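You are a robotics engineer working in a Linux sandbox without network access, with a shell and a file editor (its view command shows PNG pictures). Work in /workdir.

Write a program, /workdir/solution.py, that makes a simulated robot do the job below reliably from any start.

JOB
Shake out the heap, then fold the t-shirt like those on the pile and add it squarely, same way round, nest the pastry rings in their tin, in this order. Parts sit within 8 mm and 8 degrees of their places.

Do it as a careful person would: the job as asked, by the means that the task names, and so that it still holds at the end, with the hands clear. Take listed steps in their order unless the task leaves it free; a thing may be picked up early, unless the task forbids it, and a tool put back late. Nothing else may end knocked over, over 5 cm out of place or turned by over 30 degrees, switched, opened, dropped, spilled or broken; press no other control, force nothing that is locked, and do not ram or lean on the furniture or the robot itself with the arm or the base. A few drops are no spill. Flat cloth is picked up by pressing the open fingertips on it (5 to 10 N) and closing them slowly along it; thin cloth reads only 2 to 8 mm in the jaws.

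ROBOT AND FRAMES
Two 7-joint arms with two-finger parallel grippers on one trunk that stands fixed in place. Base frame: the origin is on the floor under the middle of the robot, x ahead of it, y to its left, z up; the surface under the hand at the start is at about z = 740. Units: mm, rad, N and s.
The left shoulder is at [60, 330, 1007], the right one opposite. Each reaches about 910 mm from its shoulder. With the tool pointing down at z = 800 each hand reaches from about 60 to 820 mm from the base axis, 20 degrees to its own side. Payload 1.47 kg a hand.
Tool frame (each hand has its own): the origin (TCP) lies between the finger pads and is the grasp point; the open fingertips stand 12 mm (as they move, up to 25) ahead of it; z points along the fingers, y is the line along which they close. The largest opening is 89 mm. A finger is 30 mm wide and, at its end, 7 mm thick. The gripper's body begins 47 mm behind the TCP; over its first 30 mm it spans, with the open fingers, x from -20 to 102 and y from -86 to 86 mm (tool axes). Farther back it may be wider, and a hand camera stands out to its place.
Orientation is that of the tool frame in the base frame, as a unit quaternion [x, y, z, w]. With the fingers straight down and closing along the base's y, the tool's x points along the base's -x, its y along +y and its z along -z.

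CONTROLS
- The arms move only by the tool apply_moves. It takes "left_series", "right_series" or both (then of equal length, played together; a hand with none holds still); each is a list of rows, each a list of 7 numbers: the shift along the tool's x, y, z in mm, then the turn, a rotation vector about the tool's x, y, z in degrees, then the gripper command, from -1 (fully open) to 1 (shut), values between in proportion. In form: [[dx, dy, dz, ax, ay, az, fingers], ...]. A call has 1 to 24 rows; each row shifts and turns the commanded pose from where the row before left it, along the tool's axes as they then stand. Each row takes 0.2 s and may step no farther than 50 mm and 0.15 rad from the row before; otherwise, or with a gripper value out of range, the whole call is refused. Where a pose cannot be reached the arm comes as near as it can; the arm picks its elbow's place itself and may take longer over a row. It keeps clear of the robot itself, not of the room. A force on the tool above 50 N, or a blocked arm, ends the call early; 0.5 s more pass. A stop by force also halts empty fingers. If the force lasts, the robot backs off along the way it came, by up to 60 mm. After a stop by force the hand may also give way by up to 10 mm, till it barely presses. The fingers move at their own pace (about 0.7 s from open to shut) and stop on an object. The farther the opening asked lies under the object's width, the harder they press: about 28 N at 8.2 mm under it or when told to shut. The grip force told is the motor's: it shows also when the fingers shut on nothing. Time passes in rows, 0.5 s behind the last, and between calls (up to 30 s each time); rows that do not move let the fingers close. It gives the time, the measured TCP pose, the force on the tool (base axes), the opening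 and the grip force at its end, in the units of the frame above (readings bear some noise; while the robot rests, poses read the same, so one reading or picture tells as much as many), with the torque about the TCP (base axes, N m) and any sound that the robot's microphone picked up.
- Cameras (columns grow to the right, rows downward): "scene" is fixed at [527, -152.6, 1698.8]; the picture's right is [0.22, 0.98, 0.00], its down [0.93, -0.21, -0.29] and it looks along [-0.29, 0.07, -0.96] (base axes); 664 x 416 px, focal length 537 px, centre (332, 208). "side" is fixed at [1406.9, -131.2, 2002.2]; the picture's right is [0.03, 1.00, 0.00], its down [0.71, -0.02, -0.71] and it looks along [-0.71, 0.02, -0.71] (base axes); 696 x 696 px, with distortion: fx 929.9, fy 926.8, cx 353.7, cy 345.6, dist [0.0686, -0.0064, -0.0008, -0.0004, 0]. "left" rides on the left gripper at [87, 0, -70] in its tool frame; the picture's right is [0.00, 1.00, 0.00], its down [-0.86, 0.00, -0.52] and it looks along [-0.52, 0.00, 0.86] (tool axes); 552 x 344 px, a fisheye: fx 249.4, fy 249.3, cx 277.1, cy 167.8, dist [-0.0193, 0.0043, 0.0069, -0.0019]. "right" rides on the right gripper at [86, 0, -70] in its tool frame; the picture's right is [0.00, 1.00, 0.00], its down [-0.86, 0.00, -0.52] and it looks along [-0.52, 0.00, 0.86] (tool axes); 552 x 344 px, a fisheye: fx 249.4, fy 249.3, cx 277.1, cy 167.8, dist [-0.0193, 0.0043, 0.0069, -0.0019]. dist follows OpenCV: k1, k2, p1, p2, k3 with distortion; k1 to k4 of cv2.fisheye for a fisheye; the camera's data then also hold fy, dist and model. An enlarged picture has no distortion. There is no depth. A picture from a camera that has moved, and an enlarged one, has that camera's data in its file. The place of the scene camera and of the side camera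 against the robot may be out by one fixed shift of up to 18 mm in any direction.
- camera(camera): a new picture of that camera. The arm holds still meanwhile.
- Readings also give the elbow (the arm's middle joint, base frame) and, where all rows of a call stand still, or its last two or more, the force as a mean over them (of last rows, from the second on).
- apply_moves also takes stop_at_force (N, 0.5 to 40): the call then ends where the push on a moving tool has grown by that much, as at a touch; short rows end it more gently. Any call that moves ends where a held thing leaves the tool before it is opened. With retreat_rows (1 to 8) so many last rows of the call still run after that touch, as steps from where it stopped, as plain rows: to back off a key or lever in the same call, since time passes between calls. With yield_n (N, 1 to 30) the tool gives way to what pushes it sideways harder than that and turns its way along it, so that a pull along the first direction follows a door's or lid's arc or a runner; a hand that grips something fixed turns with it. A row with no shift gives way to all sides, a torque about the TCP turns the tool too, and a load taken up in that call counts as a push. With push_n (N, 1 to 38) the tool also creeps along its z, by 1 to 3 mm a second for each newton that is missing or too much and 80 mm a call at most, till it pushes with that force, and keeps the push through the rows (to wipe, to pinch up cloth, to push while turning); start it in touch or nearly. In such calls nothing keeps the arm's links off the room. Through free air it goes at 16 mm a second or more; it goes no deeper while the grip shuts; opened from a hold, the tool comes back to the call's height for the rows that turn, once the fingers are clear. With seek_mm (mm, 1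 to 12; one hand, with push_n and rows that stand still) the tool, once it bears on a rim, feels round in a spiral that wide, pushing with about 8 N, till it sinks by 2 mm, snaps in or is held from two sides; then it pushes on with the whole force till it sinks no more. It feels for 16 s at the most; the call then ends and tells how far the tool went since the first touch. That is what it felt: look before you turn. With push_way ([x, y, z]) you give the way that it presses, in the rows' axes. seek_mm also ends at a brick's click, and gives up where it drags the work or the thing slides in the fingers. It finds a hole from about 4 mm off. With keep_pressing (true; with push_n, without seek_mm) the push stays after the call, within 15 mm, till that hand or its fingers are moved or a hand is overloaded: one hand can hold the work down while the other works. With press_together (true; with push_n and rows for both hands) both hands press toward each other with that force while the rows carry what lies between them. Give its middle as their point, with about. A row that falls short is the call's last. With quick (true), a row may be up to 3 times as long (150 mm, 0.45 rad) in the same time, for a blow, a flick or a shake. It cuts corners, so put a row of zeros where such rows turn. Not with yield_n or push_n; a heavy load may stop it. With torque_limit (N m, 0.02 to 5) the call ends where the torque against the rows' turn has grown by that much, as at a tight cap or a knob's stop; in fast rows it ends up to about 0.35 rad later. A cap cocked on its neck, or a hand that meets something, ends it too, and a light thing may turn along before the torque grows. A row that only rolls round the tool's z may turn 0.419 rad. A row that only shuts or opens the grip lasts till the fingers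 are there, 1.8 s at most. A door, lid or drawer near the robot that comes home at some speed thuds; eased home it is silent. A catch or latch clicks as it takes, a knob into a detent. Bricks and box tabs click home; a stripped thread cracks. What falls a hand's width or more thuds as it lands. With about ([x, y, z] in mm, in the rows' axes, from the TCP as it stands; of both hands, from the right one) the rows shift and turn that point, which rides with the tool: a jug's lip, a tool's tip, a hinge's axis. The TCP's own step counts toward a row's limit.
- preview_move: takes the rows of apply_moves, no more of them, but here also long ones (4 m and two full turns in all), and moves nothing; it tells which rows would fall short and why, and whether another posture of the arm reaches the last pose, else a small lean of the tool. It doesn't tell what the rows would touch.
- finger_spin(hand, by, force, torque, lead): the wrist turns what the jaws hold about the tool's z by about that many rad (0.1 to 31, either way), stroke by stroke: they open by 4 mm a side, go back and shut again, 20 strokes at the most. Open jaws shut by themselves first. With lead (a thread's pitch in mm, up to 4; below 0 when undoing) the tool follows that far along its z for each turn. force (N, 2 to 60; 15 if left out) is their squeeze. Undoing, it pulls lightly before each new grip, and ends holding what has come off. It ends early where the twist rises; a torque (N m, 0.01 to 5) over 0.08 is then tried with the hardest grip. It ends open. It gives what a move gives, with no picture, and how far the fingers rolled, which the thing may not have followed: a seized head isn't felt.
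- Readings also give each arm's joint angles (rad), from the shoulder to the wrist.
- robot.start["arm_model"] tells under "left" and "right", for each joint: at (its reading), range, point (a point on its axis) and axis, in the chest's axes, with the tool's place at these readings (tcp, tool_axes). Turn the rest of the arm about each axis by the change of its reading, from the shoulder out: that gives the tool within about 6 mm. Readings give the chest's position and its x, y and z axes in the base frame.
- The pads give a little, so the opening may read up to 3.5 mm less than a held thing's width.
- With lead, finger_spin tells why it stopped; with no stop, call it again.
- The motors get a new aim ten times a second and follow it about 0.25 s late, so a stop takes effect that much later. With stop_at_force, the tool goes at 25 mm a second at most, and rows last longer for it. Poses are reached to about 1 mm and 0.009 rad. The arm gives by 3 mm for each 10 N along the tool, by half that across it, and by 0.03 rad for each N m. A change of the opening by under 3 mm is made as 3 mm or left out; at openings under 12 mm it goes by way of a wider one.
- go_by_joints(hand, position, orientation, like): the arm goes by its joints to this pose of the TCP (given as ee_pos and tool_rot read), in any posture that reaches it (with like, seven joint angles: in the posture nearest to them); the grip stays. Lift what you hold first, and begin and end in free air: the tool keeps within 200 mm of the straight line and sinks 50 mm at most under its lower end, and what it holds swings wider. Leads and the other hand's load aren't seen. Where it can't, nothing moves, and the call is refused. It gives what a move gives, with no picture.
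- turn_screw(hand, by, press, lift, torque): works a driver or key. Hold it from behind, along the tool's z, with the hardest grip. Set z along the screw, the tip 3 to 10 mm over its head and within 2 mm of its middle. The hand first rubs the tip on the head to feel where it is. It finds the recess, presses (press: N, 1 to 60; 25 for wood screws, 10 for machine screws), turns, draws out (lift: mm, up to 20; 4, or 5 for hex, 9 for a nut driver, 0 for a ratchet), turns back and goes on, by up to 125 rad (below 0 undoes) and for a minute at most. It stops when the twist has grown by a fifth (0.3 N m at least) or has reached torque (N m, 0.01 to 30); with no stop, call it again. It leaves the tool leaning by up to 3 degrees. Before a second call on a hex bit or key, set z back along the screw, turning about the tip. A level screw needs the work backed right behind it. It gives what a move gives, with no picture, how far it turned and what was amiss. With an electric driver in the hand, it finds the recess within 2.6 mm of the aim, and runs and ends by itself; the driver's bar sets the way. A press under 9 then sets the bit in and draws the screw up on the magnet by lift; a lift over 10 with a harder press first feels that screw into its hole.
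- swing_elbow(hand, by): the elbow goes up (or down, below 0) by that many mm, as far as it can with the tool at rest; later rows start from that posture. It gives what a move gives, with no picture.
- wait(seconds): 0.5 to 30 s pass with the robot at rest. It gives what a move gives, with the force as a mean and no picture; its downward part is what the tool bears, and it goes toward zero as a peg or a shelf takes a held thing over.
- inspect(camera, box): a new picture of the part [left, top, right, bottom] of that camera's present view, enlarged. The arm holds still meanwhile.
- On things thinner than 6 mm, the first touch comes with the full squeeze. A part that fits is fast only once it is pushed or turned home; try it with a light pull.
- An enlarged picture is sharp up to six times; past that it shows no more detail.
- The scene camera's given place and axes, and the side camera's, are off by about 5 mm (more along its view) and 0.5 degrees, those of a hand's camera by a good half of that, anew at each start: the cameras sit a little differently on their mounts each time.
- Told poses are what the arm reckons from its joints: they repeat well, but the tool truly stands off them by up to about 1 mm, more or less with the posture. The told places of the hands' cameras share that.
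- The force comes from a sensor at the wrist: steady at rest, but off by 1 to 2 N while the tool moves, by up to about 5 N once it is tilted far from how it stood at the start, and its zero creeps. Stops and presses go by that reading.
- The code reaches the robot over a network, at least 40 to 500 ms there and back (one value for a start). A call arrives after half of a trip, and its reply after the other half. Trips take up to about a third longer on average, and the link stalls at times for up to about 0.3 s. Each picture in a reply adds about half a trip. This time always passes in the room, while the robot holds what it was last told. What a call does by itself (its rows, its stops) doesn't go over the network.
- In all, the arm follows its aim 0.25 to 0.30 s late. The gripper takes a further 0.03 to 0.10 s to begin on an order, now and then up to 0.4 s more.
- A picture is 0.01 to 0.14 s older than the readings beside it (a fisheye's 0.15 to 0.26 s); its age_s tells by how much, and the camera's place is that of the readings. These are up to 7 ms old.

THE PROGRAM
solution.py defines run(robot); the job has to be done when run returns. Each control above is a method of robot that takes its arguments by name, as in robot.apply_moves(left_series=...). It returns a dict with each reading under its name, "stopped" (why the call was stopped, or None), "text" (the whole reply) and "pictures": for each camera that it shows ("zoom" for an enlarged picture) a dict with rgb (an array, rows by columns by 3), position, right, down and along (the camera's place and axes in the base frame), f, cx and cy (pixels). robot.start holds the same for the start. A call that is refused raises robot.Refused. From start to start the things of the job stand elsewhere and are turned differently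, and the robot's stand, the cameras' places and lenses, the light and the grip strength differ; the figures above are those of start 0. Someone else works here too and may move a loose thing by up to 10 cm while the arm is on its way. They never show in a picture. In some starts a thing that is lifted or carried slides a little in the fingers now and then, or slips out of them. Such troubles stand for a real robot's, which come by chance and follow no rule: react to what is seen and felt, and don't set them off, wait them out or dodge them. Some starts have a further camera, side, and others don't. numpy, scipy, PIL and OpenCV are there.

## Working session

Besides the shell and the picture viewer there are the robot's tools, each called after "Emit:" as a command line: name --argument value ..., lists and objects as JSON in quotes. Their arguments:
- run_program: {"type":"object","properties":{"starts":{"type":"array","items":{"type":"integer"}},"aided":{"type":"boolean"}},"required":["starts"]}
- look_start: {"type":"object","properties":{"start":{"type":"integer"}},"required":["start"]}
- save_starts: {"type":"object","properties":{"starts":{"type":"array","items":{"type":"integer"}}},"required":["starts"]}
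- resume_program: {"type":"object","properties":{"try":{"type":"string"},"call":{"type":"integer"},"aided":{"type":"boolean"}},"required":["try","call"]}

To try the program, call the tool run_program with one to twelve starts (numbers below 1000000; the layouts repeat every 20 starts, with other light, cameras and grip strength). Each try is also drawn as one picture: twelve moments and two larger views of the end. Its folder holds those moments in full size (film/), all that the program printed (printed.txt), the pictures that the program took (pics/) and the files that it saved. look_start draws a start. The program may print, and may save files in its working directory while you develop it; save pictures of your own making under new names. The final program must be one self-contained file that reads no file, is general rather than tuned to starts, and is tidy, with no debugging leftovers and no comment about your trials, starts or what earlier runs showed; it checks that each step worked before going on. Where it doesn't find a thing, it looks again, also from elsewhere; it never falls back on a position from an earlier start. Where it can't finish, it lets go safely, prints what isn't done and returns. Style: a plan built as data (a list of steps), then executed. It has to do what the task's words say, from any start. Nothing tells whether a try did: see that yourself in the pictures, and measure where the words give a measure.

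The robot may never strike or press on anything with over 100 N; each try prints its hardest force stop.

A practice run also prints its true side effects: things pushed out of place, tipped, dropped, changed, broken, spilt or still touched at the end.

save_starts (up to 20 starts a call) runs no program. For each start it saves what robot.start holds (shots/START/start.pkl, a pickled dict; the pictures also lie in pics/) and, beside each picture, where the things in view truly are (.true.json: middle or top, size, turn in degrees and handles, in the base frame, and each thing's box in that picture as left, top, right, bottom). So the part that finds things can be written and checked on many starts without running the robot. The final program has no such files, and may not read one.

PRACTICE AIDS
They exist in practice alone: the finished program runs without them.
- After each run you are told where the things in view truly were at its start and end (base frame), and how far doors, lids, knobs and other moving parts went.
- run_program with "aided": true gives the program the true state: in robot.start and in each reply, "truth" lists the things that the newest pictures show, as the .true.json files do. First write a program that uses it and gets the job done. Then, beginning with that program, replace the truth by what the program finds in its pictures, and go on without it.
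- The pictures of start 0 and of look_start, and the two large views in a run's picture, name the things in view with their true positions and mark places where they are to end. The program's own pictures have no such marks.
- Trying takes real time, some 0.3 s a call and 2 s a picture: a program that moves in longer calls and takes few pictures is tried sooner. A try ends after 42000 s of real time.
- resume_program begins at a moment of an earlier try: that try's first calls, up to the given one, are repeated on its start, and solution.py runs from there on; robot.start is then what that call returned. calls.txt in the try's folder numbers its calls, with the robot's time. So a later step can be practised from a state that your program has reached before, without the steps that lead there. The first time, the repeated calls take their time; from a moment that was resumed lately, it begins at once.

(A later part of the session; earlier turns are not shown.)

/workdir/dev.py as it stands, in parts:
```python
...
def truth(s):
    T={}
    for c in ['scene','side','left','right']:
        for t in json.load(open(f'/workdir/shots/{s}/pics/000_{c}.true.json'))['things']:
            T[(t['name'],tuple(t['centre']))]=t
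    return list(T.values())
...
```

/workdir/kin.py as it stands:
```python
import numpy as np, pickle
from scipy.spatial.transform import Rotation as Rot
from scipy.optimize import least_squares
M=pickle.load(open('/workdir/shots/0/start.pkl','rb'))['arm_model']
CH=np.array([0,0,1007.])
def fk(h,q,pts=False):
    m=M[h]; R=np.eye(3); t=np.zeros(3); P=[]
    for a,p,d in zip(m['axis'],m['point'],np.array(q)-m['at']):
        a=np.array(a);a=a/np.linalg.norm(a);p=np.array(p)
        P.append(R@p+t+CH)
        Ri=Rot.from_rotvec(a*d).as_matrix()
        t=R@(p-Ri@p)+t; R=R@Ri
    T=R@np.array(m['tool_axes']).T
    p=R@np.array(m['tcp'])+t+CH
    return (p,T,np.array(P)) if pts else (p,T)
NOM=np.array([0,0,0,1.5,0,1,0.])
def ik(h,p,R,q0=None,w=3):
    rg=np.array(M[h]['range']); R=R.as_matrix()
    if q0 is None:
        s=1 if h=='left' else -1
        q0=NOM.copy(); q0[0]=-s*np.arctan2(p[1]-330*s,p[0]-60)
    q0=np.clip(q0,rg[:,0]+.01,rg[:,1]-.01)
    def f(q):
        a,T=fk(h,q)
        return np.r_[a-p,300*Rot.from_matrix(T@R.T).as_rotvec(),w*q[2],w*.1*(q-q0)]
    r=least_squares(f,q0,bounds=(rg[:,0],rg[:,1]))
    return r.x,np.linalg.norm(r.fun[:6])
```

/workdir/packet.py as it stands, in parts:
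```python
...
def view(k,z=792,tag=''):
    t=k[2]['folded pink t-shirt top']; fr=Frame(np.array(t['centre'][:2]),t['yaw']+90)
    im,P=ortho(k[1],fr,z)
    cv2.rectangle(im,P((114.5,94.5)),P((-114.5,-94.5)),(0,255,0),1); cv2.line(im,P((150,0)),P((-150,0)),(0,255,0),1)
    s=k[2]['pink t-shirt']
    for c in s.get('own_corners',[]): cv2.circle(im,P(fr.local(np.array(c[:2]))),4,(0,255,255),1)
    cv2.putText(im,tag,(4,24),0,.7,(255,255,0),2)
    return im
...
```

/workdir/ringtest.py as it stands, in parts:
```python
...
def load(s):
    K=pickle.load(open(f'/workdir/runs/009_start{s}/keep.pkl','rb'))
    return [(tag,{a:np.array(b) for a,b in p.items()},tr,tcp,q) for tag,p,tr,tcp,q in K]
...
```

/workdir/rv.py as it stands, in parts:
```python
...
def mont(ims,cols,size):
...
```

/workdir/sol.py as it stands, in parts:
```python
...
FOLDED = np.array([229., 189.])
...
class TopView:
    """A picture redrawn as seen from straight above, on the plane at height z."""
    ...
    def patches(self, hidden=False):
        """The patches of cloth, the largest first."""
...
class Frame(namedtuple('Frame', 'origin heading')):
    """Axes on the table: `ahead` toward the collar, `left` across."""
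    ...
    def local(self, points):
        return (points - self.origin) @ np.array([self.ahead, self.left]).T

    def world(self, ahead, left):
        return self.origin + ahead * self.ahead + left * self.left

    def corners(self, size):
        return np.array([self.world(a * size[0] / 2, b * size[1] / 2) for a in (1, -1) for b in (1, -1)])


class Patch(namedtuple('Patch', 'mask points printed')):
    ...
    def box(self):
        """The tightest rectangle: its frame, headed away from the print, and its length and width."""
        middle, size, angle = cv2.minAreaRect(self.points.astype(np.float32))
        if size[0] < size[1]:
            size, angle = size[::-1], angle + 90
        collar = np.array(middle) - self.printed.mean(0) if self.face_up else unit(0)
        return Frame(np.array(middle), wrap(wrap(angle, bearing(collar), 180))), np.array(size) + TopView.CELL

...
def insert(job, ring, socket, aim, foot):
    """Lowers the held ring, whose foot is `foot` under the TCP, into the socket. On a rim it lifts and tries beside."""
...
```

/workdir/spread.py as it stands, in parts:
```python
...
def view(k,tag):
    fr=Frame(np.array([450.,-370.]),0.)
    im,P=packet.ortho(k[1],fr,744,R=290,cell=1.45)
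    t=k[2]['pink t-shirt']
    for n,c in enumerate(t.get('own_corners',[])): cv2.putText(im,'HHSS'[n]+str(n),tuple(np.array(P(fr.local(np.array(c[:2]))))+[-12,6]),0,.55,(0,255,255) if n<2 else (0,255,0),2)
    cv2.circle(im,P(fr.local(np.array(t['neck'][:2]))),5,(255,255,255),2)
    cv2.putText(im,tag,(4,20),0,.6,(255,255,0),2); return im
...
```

View /workdir/runs/017_start55/film.png

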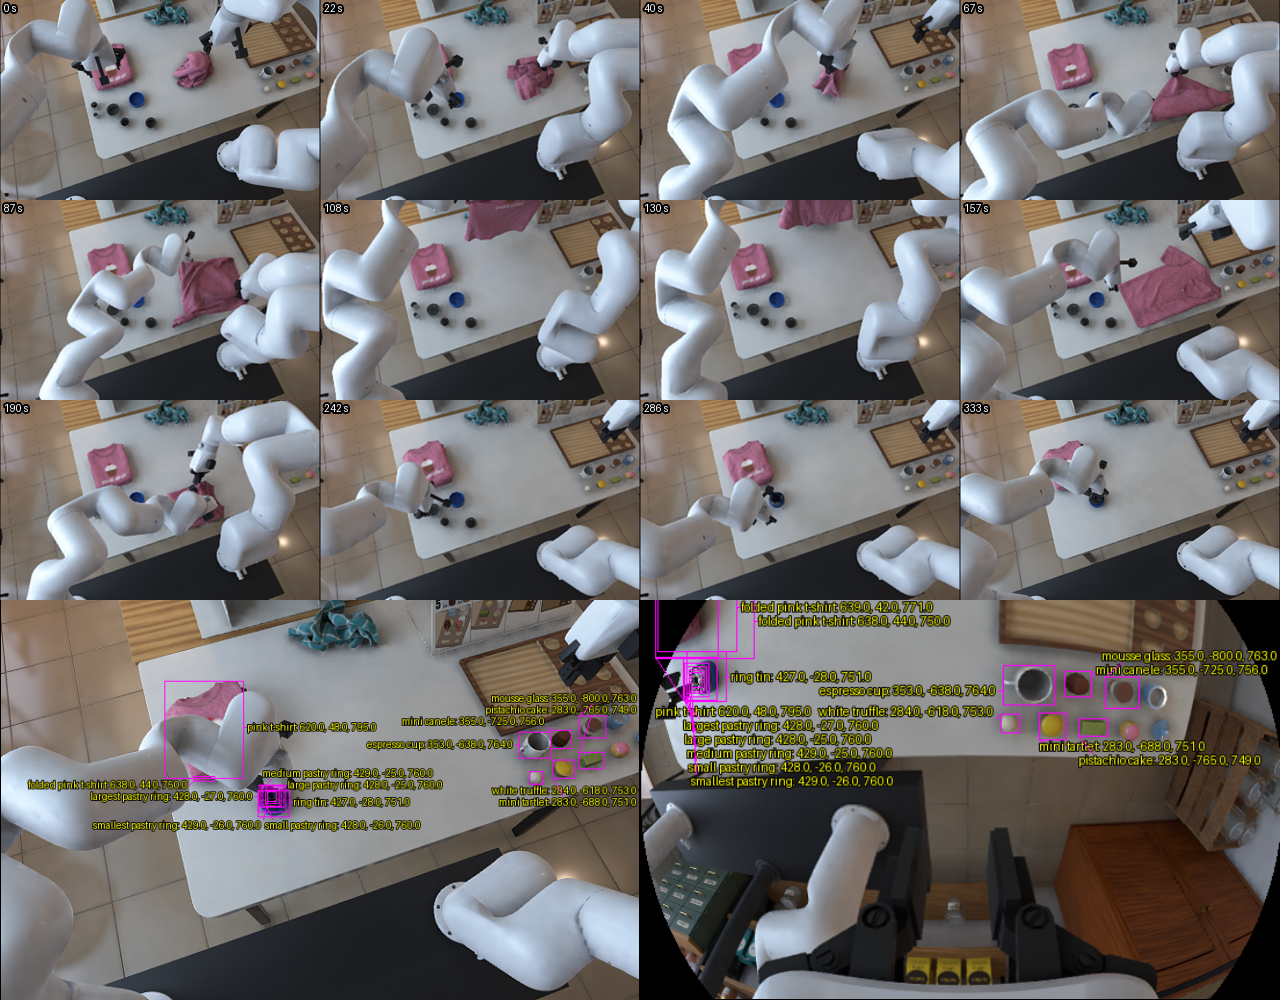

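```bash
cd /workdir; python3 - <<'E'
from dev import truth
from sol import *
for S in range(20):
    T=truth(S); t=[x for x in T if x['name'].startswith('folded') and x['centre'][2]>760]
    if not t: print(S,'?'); continue
    t=t[0]; f=Frame(np.array(t['centre'][:2]),t['yaw']+90); c=f.corners(FOLDED)
    tin=[x['centre'][:2] for x in T if 'tin' in x['name']]; r=sorted([x['centre'][:2] for x in T if 'pastry' in x['name']],key=lambda p:p[1])[:1]
    print(S,'pile',t['centre'][:2],int(f.heading),'near-right',c[3].astype(int),'far-right',c[1].astype(int),'tin',tin,'ring',r)
E
grep -h -A8 "STEP fold_first" /dev/null; for f in runs/01[27]_start*/log.txt; do sed -n '/STEP fold_first_side/,/STEP fold_second/p' $f | grep FIT | awk '{printf "(%s%s %s %d) ",$2,$3,$4,$6/1000}'; done; cat coll.py fake.py
```

```text
0 pile [666.0, 32.0] 5 near-right [560 -72] far-right [788 -52] tin [[440.0, -21.0]] ring [[304.0, -40.0]]
1 pile [686.0, -41.0] -2 near-right [ 568 -131] far-right [ 797 -139] tin [[489.0, 75.0]] ring [[325.0, -51.0]]
2 pile [646.0, 10.0] -11 near-right [515 -60] far-right [ 740 -104] tin [[403.0, -33.0]] ring [[302.0, -19.0]]
3 pile [634.0, -9.0] 1 near-right [ 521 -105] far-right [ 750 -101] tin [[384.0, -54.0]] ring [[293.0, -50.0]]
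4 pile [680.0, -32.0] 4 near-right [ 572 -134] far-right [ 800 -118] tin [[395.0, -61.0]] ring [[403.0, 36.0]]
5 pile [611.0, -72.0] 12 near-right [ 518 -188] far-right [ 742 -140] tin [[405.0, -54.0]] ring [[323.0, -22.0]]
6 pile [670.0, -4.0] -9 near-right [542 -79] far-right [ 768 -115] tin [[467.0, -33.0]] ring [[323.0, -40.0]]
7 pile [608.0, -20.0] -24 near-right [464 -59] far-right [ 674 -152] tin [[380.0, -33.0]] ring [[297.0, -23.0]]
8 pile [589.0, -19.0] -6 near-right [ 465 -101] far-right [ 692 -124] tin [[377.0, -17.0]] ring [[289.0, -41.0]]
9 pile [675.0, -4.0] -2 near-right [557 -94] far-right [ 786 -102] tin [[406.0, -55.0]] ring [[310.0, -75.0]]
10 pile [627.0, 59.0] 0 near-right [512 -35] far-right [741 -35] tin [[393.0, -26.0]] ring [[286.0, -22.0]]
11 pile [644.0, -44.0] 1 near-right [ 531 -140] far-right [ 760 -136] tin [[427.0, -69.0]] ring [[343.0, -31.0]]
12 pile [690.0, 15.0] -17 near-right [552 -41] far-right [ 771 -108] tin [[427.0, -44.0]] ring [[302.0, -33.0]]
13 pile [627.0, 33.0] 14 near-right [538 -86] far-right [760 -30] tin [[385.0, -50.0]] ring [[288.0, -25.0]]
14 pile [620.0, -33.0] -8 near-right [ 493 -110] far-right [ 720 -142] tin [[404.0, -41.0]] ring [[302.0, -10.0]]
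15 pile [639.0, 41.0] 0 near-right [524 -53] far-right [753 -53] tin [[427.0, -28.0]] ring [[298.0, -55.0]]
16 pile [617.0, 36.0] 10 near-right [520 -76] far-right [746 -37] tin [[407.0, -24.0]] ring [[284.0, -10.0]]
17 pile [614.0, -19.0] 4 near-right [ 506 -121] far-right [ 734 -105] tin [[421.0, -80.0]] ring [[299.0, -29.0]]
18 pile [583.0, 43.0] 8 near-right [482 -66] far-right [709 -34] tin [[380.0, -46.0]] ring [[278.0, -79.0]]
19 pile [609.0, -22.0] -17 near-right [471 -78] far-right [ 690 -145] tin [[373.0, -75.0]] ring [[287.0, -71.0]]
([280.9,-140.3] -76.2 98) ([311.2,-115.2] -83.1 107) ([326.5,-155.4] -86.1 111) ([323.1,-139.6] -84.9 112) ([316.6,-158.0] -86.0 108) ([340.1,-155.8] -92.8 98) ([314.1,-157.3] -87.3 107) ([292.7,-153.2] -84.7 102) ([287.2,-168.0] -81.6 106) ([298.1,-153.0] -83.9 105) ([310.2,-156.7] -86.6 106) ([333.1,-150.0] -86.7 108) ([304.0,-143.5] -78.7 114) ([308.0,-159.8] -84.4 109) ([318.6,-146.0] -86.3 111) ([317.9,-159.6] -86.9 107) ([311.4,-151.9] -83.7 112) ([129.5,-183.0] -48.7 79) ([500.7,-415.7] 170.7 97) ([215.3,-330.1] 3.0 136) ([448.3,-555.8] 121.3 102) ([309.0,-154.9] -84.8 108) ([308.7,-158.2] -86.3 106) ([296.4,-165.2] -83.2 108) """rough capsule model of the two arms (development only)"""
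import numpy as np
from kin import fk, ik, M
def near(p,a,axis): axis=axis/np.linalg.norm(axis); return a+axis*((p-a)@axis)
def body(h,q,gap=36):
    p,T,P=fk(h,q,True); s=1 if h=='left' else -1
    S=np.array([60,330*s,1007.]); x,y,z=T.T
    flange=p-172*z; w7=p-269*z; E=P[3]; W=P[5]
    half=42+gap/2
    C={'base':(S-[0,0,270],S,58),'shoulder':(S,S,85),'upper':(S,E,52),'elbow':(E,E,68),'fore':(E,W,48),'wrist':(W,w7,52),'flange':(w7,p-125*z,44),
       'body':(p-105*z-25*y,p-105*z+25*y,36),'links':(p-60*z-(half-18)*y,p-60*z+(half-18)*y,20),'fingers':(p-40*z,p+10*z,16),'cam':(p-80*z+104*x-10*y,p-80*z+104*x+10*y,29),'stalk':(p-80*z+80*x,p-150*z+40*x,10)}
    return C
def seg(a,b,c,d):
    t=np.linspace(0,1,15)[:,None]; A=a+t*(b-a); u=d-c; L=u@u+1e-9; k=np.clip((A-c)@u/L,0,1)[:,None]
    return np.linalg.norm(A-(c+k*u),axis=1).min()
def clearance(qL,qR,gL=36,gR=36):
    A,B=body('left',qL,gL),body('right',qR,gR)
    return sorted((round(seg(a[0],a[1],b[0],b[1])-a[2]-b[2]),m,n) for m,a in A.items() for n,b in B.items())
if __name__=='__main__':
    print(np.round(fk('left',np.array([0,0,0,1.5,0,1,0]),True)[2]),np.round(M['left']['range'],2).tolist())
    print(clearance([1.2,.6,.1,1.9,-1.1,.9,.6],[.1,-.7,-1,3,-.8,.5,1.3])[:3],np.round(fk('left',np.array([1.2,.6,.1,1.9,-1.1,.9,.6]))[0]))
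    print(clearance([1.0,.5,.4,2,-1.2,.9,.6],[-.2,-.8,-.6,3,-.4,.6,1.1])[:3])
    print(clearance([1.2,.6,.1,1.9,-1.1,.8,.6],[-.2,-.3,-.4,3,.4,.2,.5])[:3])
"""offline stand-in for the robot: checks row limits and reach only"""
import numpy as np, glob
from scipy.spatial.transform import Rotation as Rot
from dev import start, truth, loadpic
from kin import ik, fk
from coll import clearance
class Fake:
    class Refused(Exception): pass
    def __init__(s,S,pic=None):
        s.start=start(S); s.start['truth']=truth(S); s.d=dict(s.start); s.d.pop('truth'); s.d.pop('pictures'); s.d.update(stopped=None,text=''); s.t=0; s.n=0
        s.q={h:np.array(s.d[h+'_joint angles']) for h in ('left','right')}; s.pic=pic
    def apply_moves(s,left_series=None,right_series=None,quick=False,**k):
        m=3 if quick else 1; n=0; s.n+=1; Q={h:[(s.q[h].copy(),s.d[h+'_opening'])] for h in s.q}
        if left_series and right_series: assert len(left_series)==len(right_series)
        for h,rows in (('left',left_series),('right',right_series)):
            if not rows: continue
            assert 1<=len(rows)<=24; n=len(rows)
            p=np.array(s.d[h+'_ee_pos']);R=Rot.from_quat(s.d[h+'_tool_rot']); worst=0; j7=0
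            for r in rows:
                assert np.linalg.norm(r[:3])<=50*m and np.radians(np.linalg.norm(r[3:6]))<=.15*m and abs(r[6])<=1
                p=p+R.apply(r[:3]);R=R*Rot.from_rotvec(np.radians(r[3:6]))
                q0=s.q[h].copy(); q0[3]=max(q0[3],.6)
                s.q[h],e=ik(h,p,R,q0,w=1); j7=max(j7,abs(s.q[h][6]),abs(s.q[h][4]))
                Q[h].append((s.q[h].copy(),(1-r[6])*44.35))
                if e>worst: worst=e; at=(p.round(),s.q[h].round(2))
            if worst>2 or j7>2.5 or s.q[h][3]>3.05: print('  call',s.n,'reach',h,round(worst),round(j7,2),at)
            s.d[h+'_ee_pos']=p.round(1).tolist();s.d[h+'_tool_rot']=R.as_quat().tolist();s.d[h+'_joint angles']=s.q[h].tolist()
            s.d[h+'_opening']=max(3.,(1-rows[-1][6])*44.35)
        C=[(clearance(*[Q[h][min(i,len(Q[h])-1)][0] for h in Q],*[Q[h][min(i,len(Q[h])-1)][1] for h in Q])[0],i) for i in range(1,n+1)]
        if min(C)[0][0]<45: print('  call',s.n,'clear',[c[0][0] for c in C],min(C))
        J6=[round(min(q[5] for q,g in Q[h]),2) for h in Q]
        if min(J6)<.2: print('  call',s.n,'J6',J6)
        s.t+=n*.2+.8; s.d['time']=round(s.t,1); return dict(s.d)
    def go_by_joints(s,hand,position,orientation,like):
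        s.n+=1; s.q[hand],e=ik(hand,np.array(position),Rot.from_quat(orientation),np.array(like))
        if e>2: print('  reach joints',hand,e)
        s.d[hand+'_ee_pos']=position;s.d[hand+'_tool_rot']=orientation;s.d[hand+'_joint angles']=s.q[hand].tolist(); return dict(s.d)
    def wait(s,seconds): s.n+=1; s.t+=seconds; return dict(s.d)
    def camera(s,camera):
        s.n+=1; s.t+=.5; return {'stopped':None,'text':'','pictures':{camera:s.start['pictures'].get(camera)}}
    def inspect(s,camera,box):
        s.n+=1; s.t+=.5; r={'stopped':None,'text':'','pictures':{}}
        r['pictures']['zoom']=s.pic(s,r); return r
```

```bash
cd /workdir; grep -l "left the tool" runs/*/log.txt | while read f; do awk '/^STEP/{s=$2} /^#.*left the tool/{print FILENAME, s}' $f; done | grep -v ring | head; cp -r src src_017; cat > /tmp/t.py <<'E'
import sys; sys.path.insert(0,'/workdir')
import numpy as np,rv,cv2
from sol import *
np.set_printoptions(precision=0,suppress=True,linewidth=200)
def best_match(image, template, angles):
    radius = len(template) // 2
    padded = np.pad(np.float32(image), radius)
    def match(angle):
        turned = cv2.warpAffine(np.float32(template), cv2.getRotationMatrix2D((radius, radius), angle, 1), template.shape)
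        _, score, _, cell = cv2.minMaxLoc(cv2.matchTemplate(padded, turned, cv2.TM_CCORR))
        return np.array(cell[::-1]), score, angle
    return max(map(match, angles), key=score_of)
ims=[]
for s,b,c in((52,15,26),(54,17,28),(55,15,26),(57,17,28),(58,13,24)):
    K=rv.load(f'017_start{s}'); t=K[c][2]['folded pink t-shirt top']; tr=Frame(np.array(t['centre'][:2]),t['yaw']+90)
    fr,size=TopView(K[b][1],772).patches()[0].box()
    M=[]
    for i,z in((b,782),(c,803)):
        v=TopView(K[i][1],z); p=v.patches()[0]; m=ndimage.binary_erosion(p.mask,iterations=3)&~v.pink
        mid=np.round((fr.origin-v.ORIGIN)/2).astype(int); R=70
        M.append(m[mid[0]-R:mid[0]+R+1,mid[1]-R:mid[1]+R+1]); ims.append(np.dstack([M[-1][::-1,::-1]*255]*3).astype(np.uint8))
    cell,score,ang=best_match(M[1],M[0],np.arange(-24,25,1.5))
    f2=Frame(fr.origin+2*(cell-R),fr.heading+ang)
    print(s,'shift',fr.local(f2.origin),'turn',ang,'score',round(score/M[0].sum(),2),round(score/M[1].sum(),2),'neck',fr.local(f2.world(98,0)),'true neck',tr.local(np.array(K[c][2]['pink t-shirt']['neck'][:2])))
cv2.imwrite('/tmp/a.png',rv.mont(ims,10,200))
E
python3 /tmp/t.py
```

```text
runs/007_start0/log.txt 
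runs/007_start6/log.txt 
runs/008_start11/log.txt 
runs/008_start9/log.txt 
runs/011_start14/log.txt spread_till_the_hem_shows
runs/012_start27/log.txt take_the_far_corner
runs/014_start32/log.txt 
runs/014_start34/log.txt 
runs/014_start36/log.txt 
runs/014_start36/log.txt 
52 shift [-14.  25.] turn 9.0 score 0.58 0.97 neck [83. 41.] true neck [90. 39.]
54 shift [-13.  39.] turn 12.0 score 0.87 0.91 neck [83. 59.] true neck [90. 53.]
55 shift [ 8. 10.] turn 6.0 score 0.94 0.9 neck [105.  20.] true neck [94. 25.]
57 shift [-2. 18.] turn 7.5 score 0.86 0.94 neck [95. 31.] true neck [95. 28.]
58 shift [1. 8.] turn 6.0 score 0.91 0.89 neck [98. 18.] true neck [82. 27.]
```

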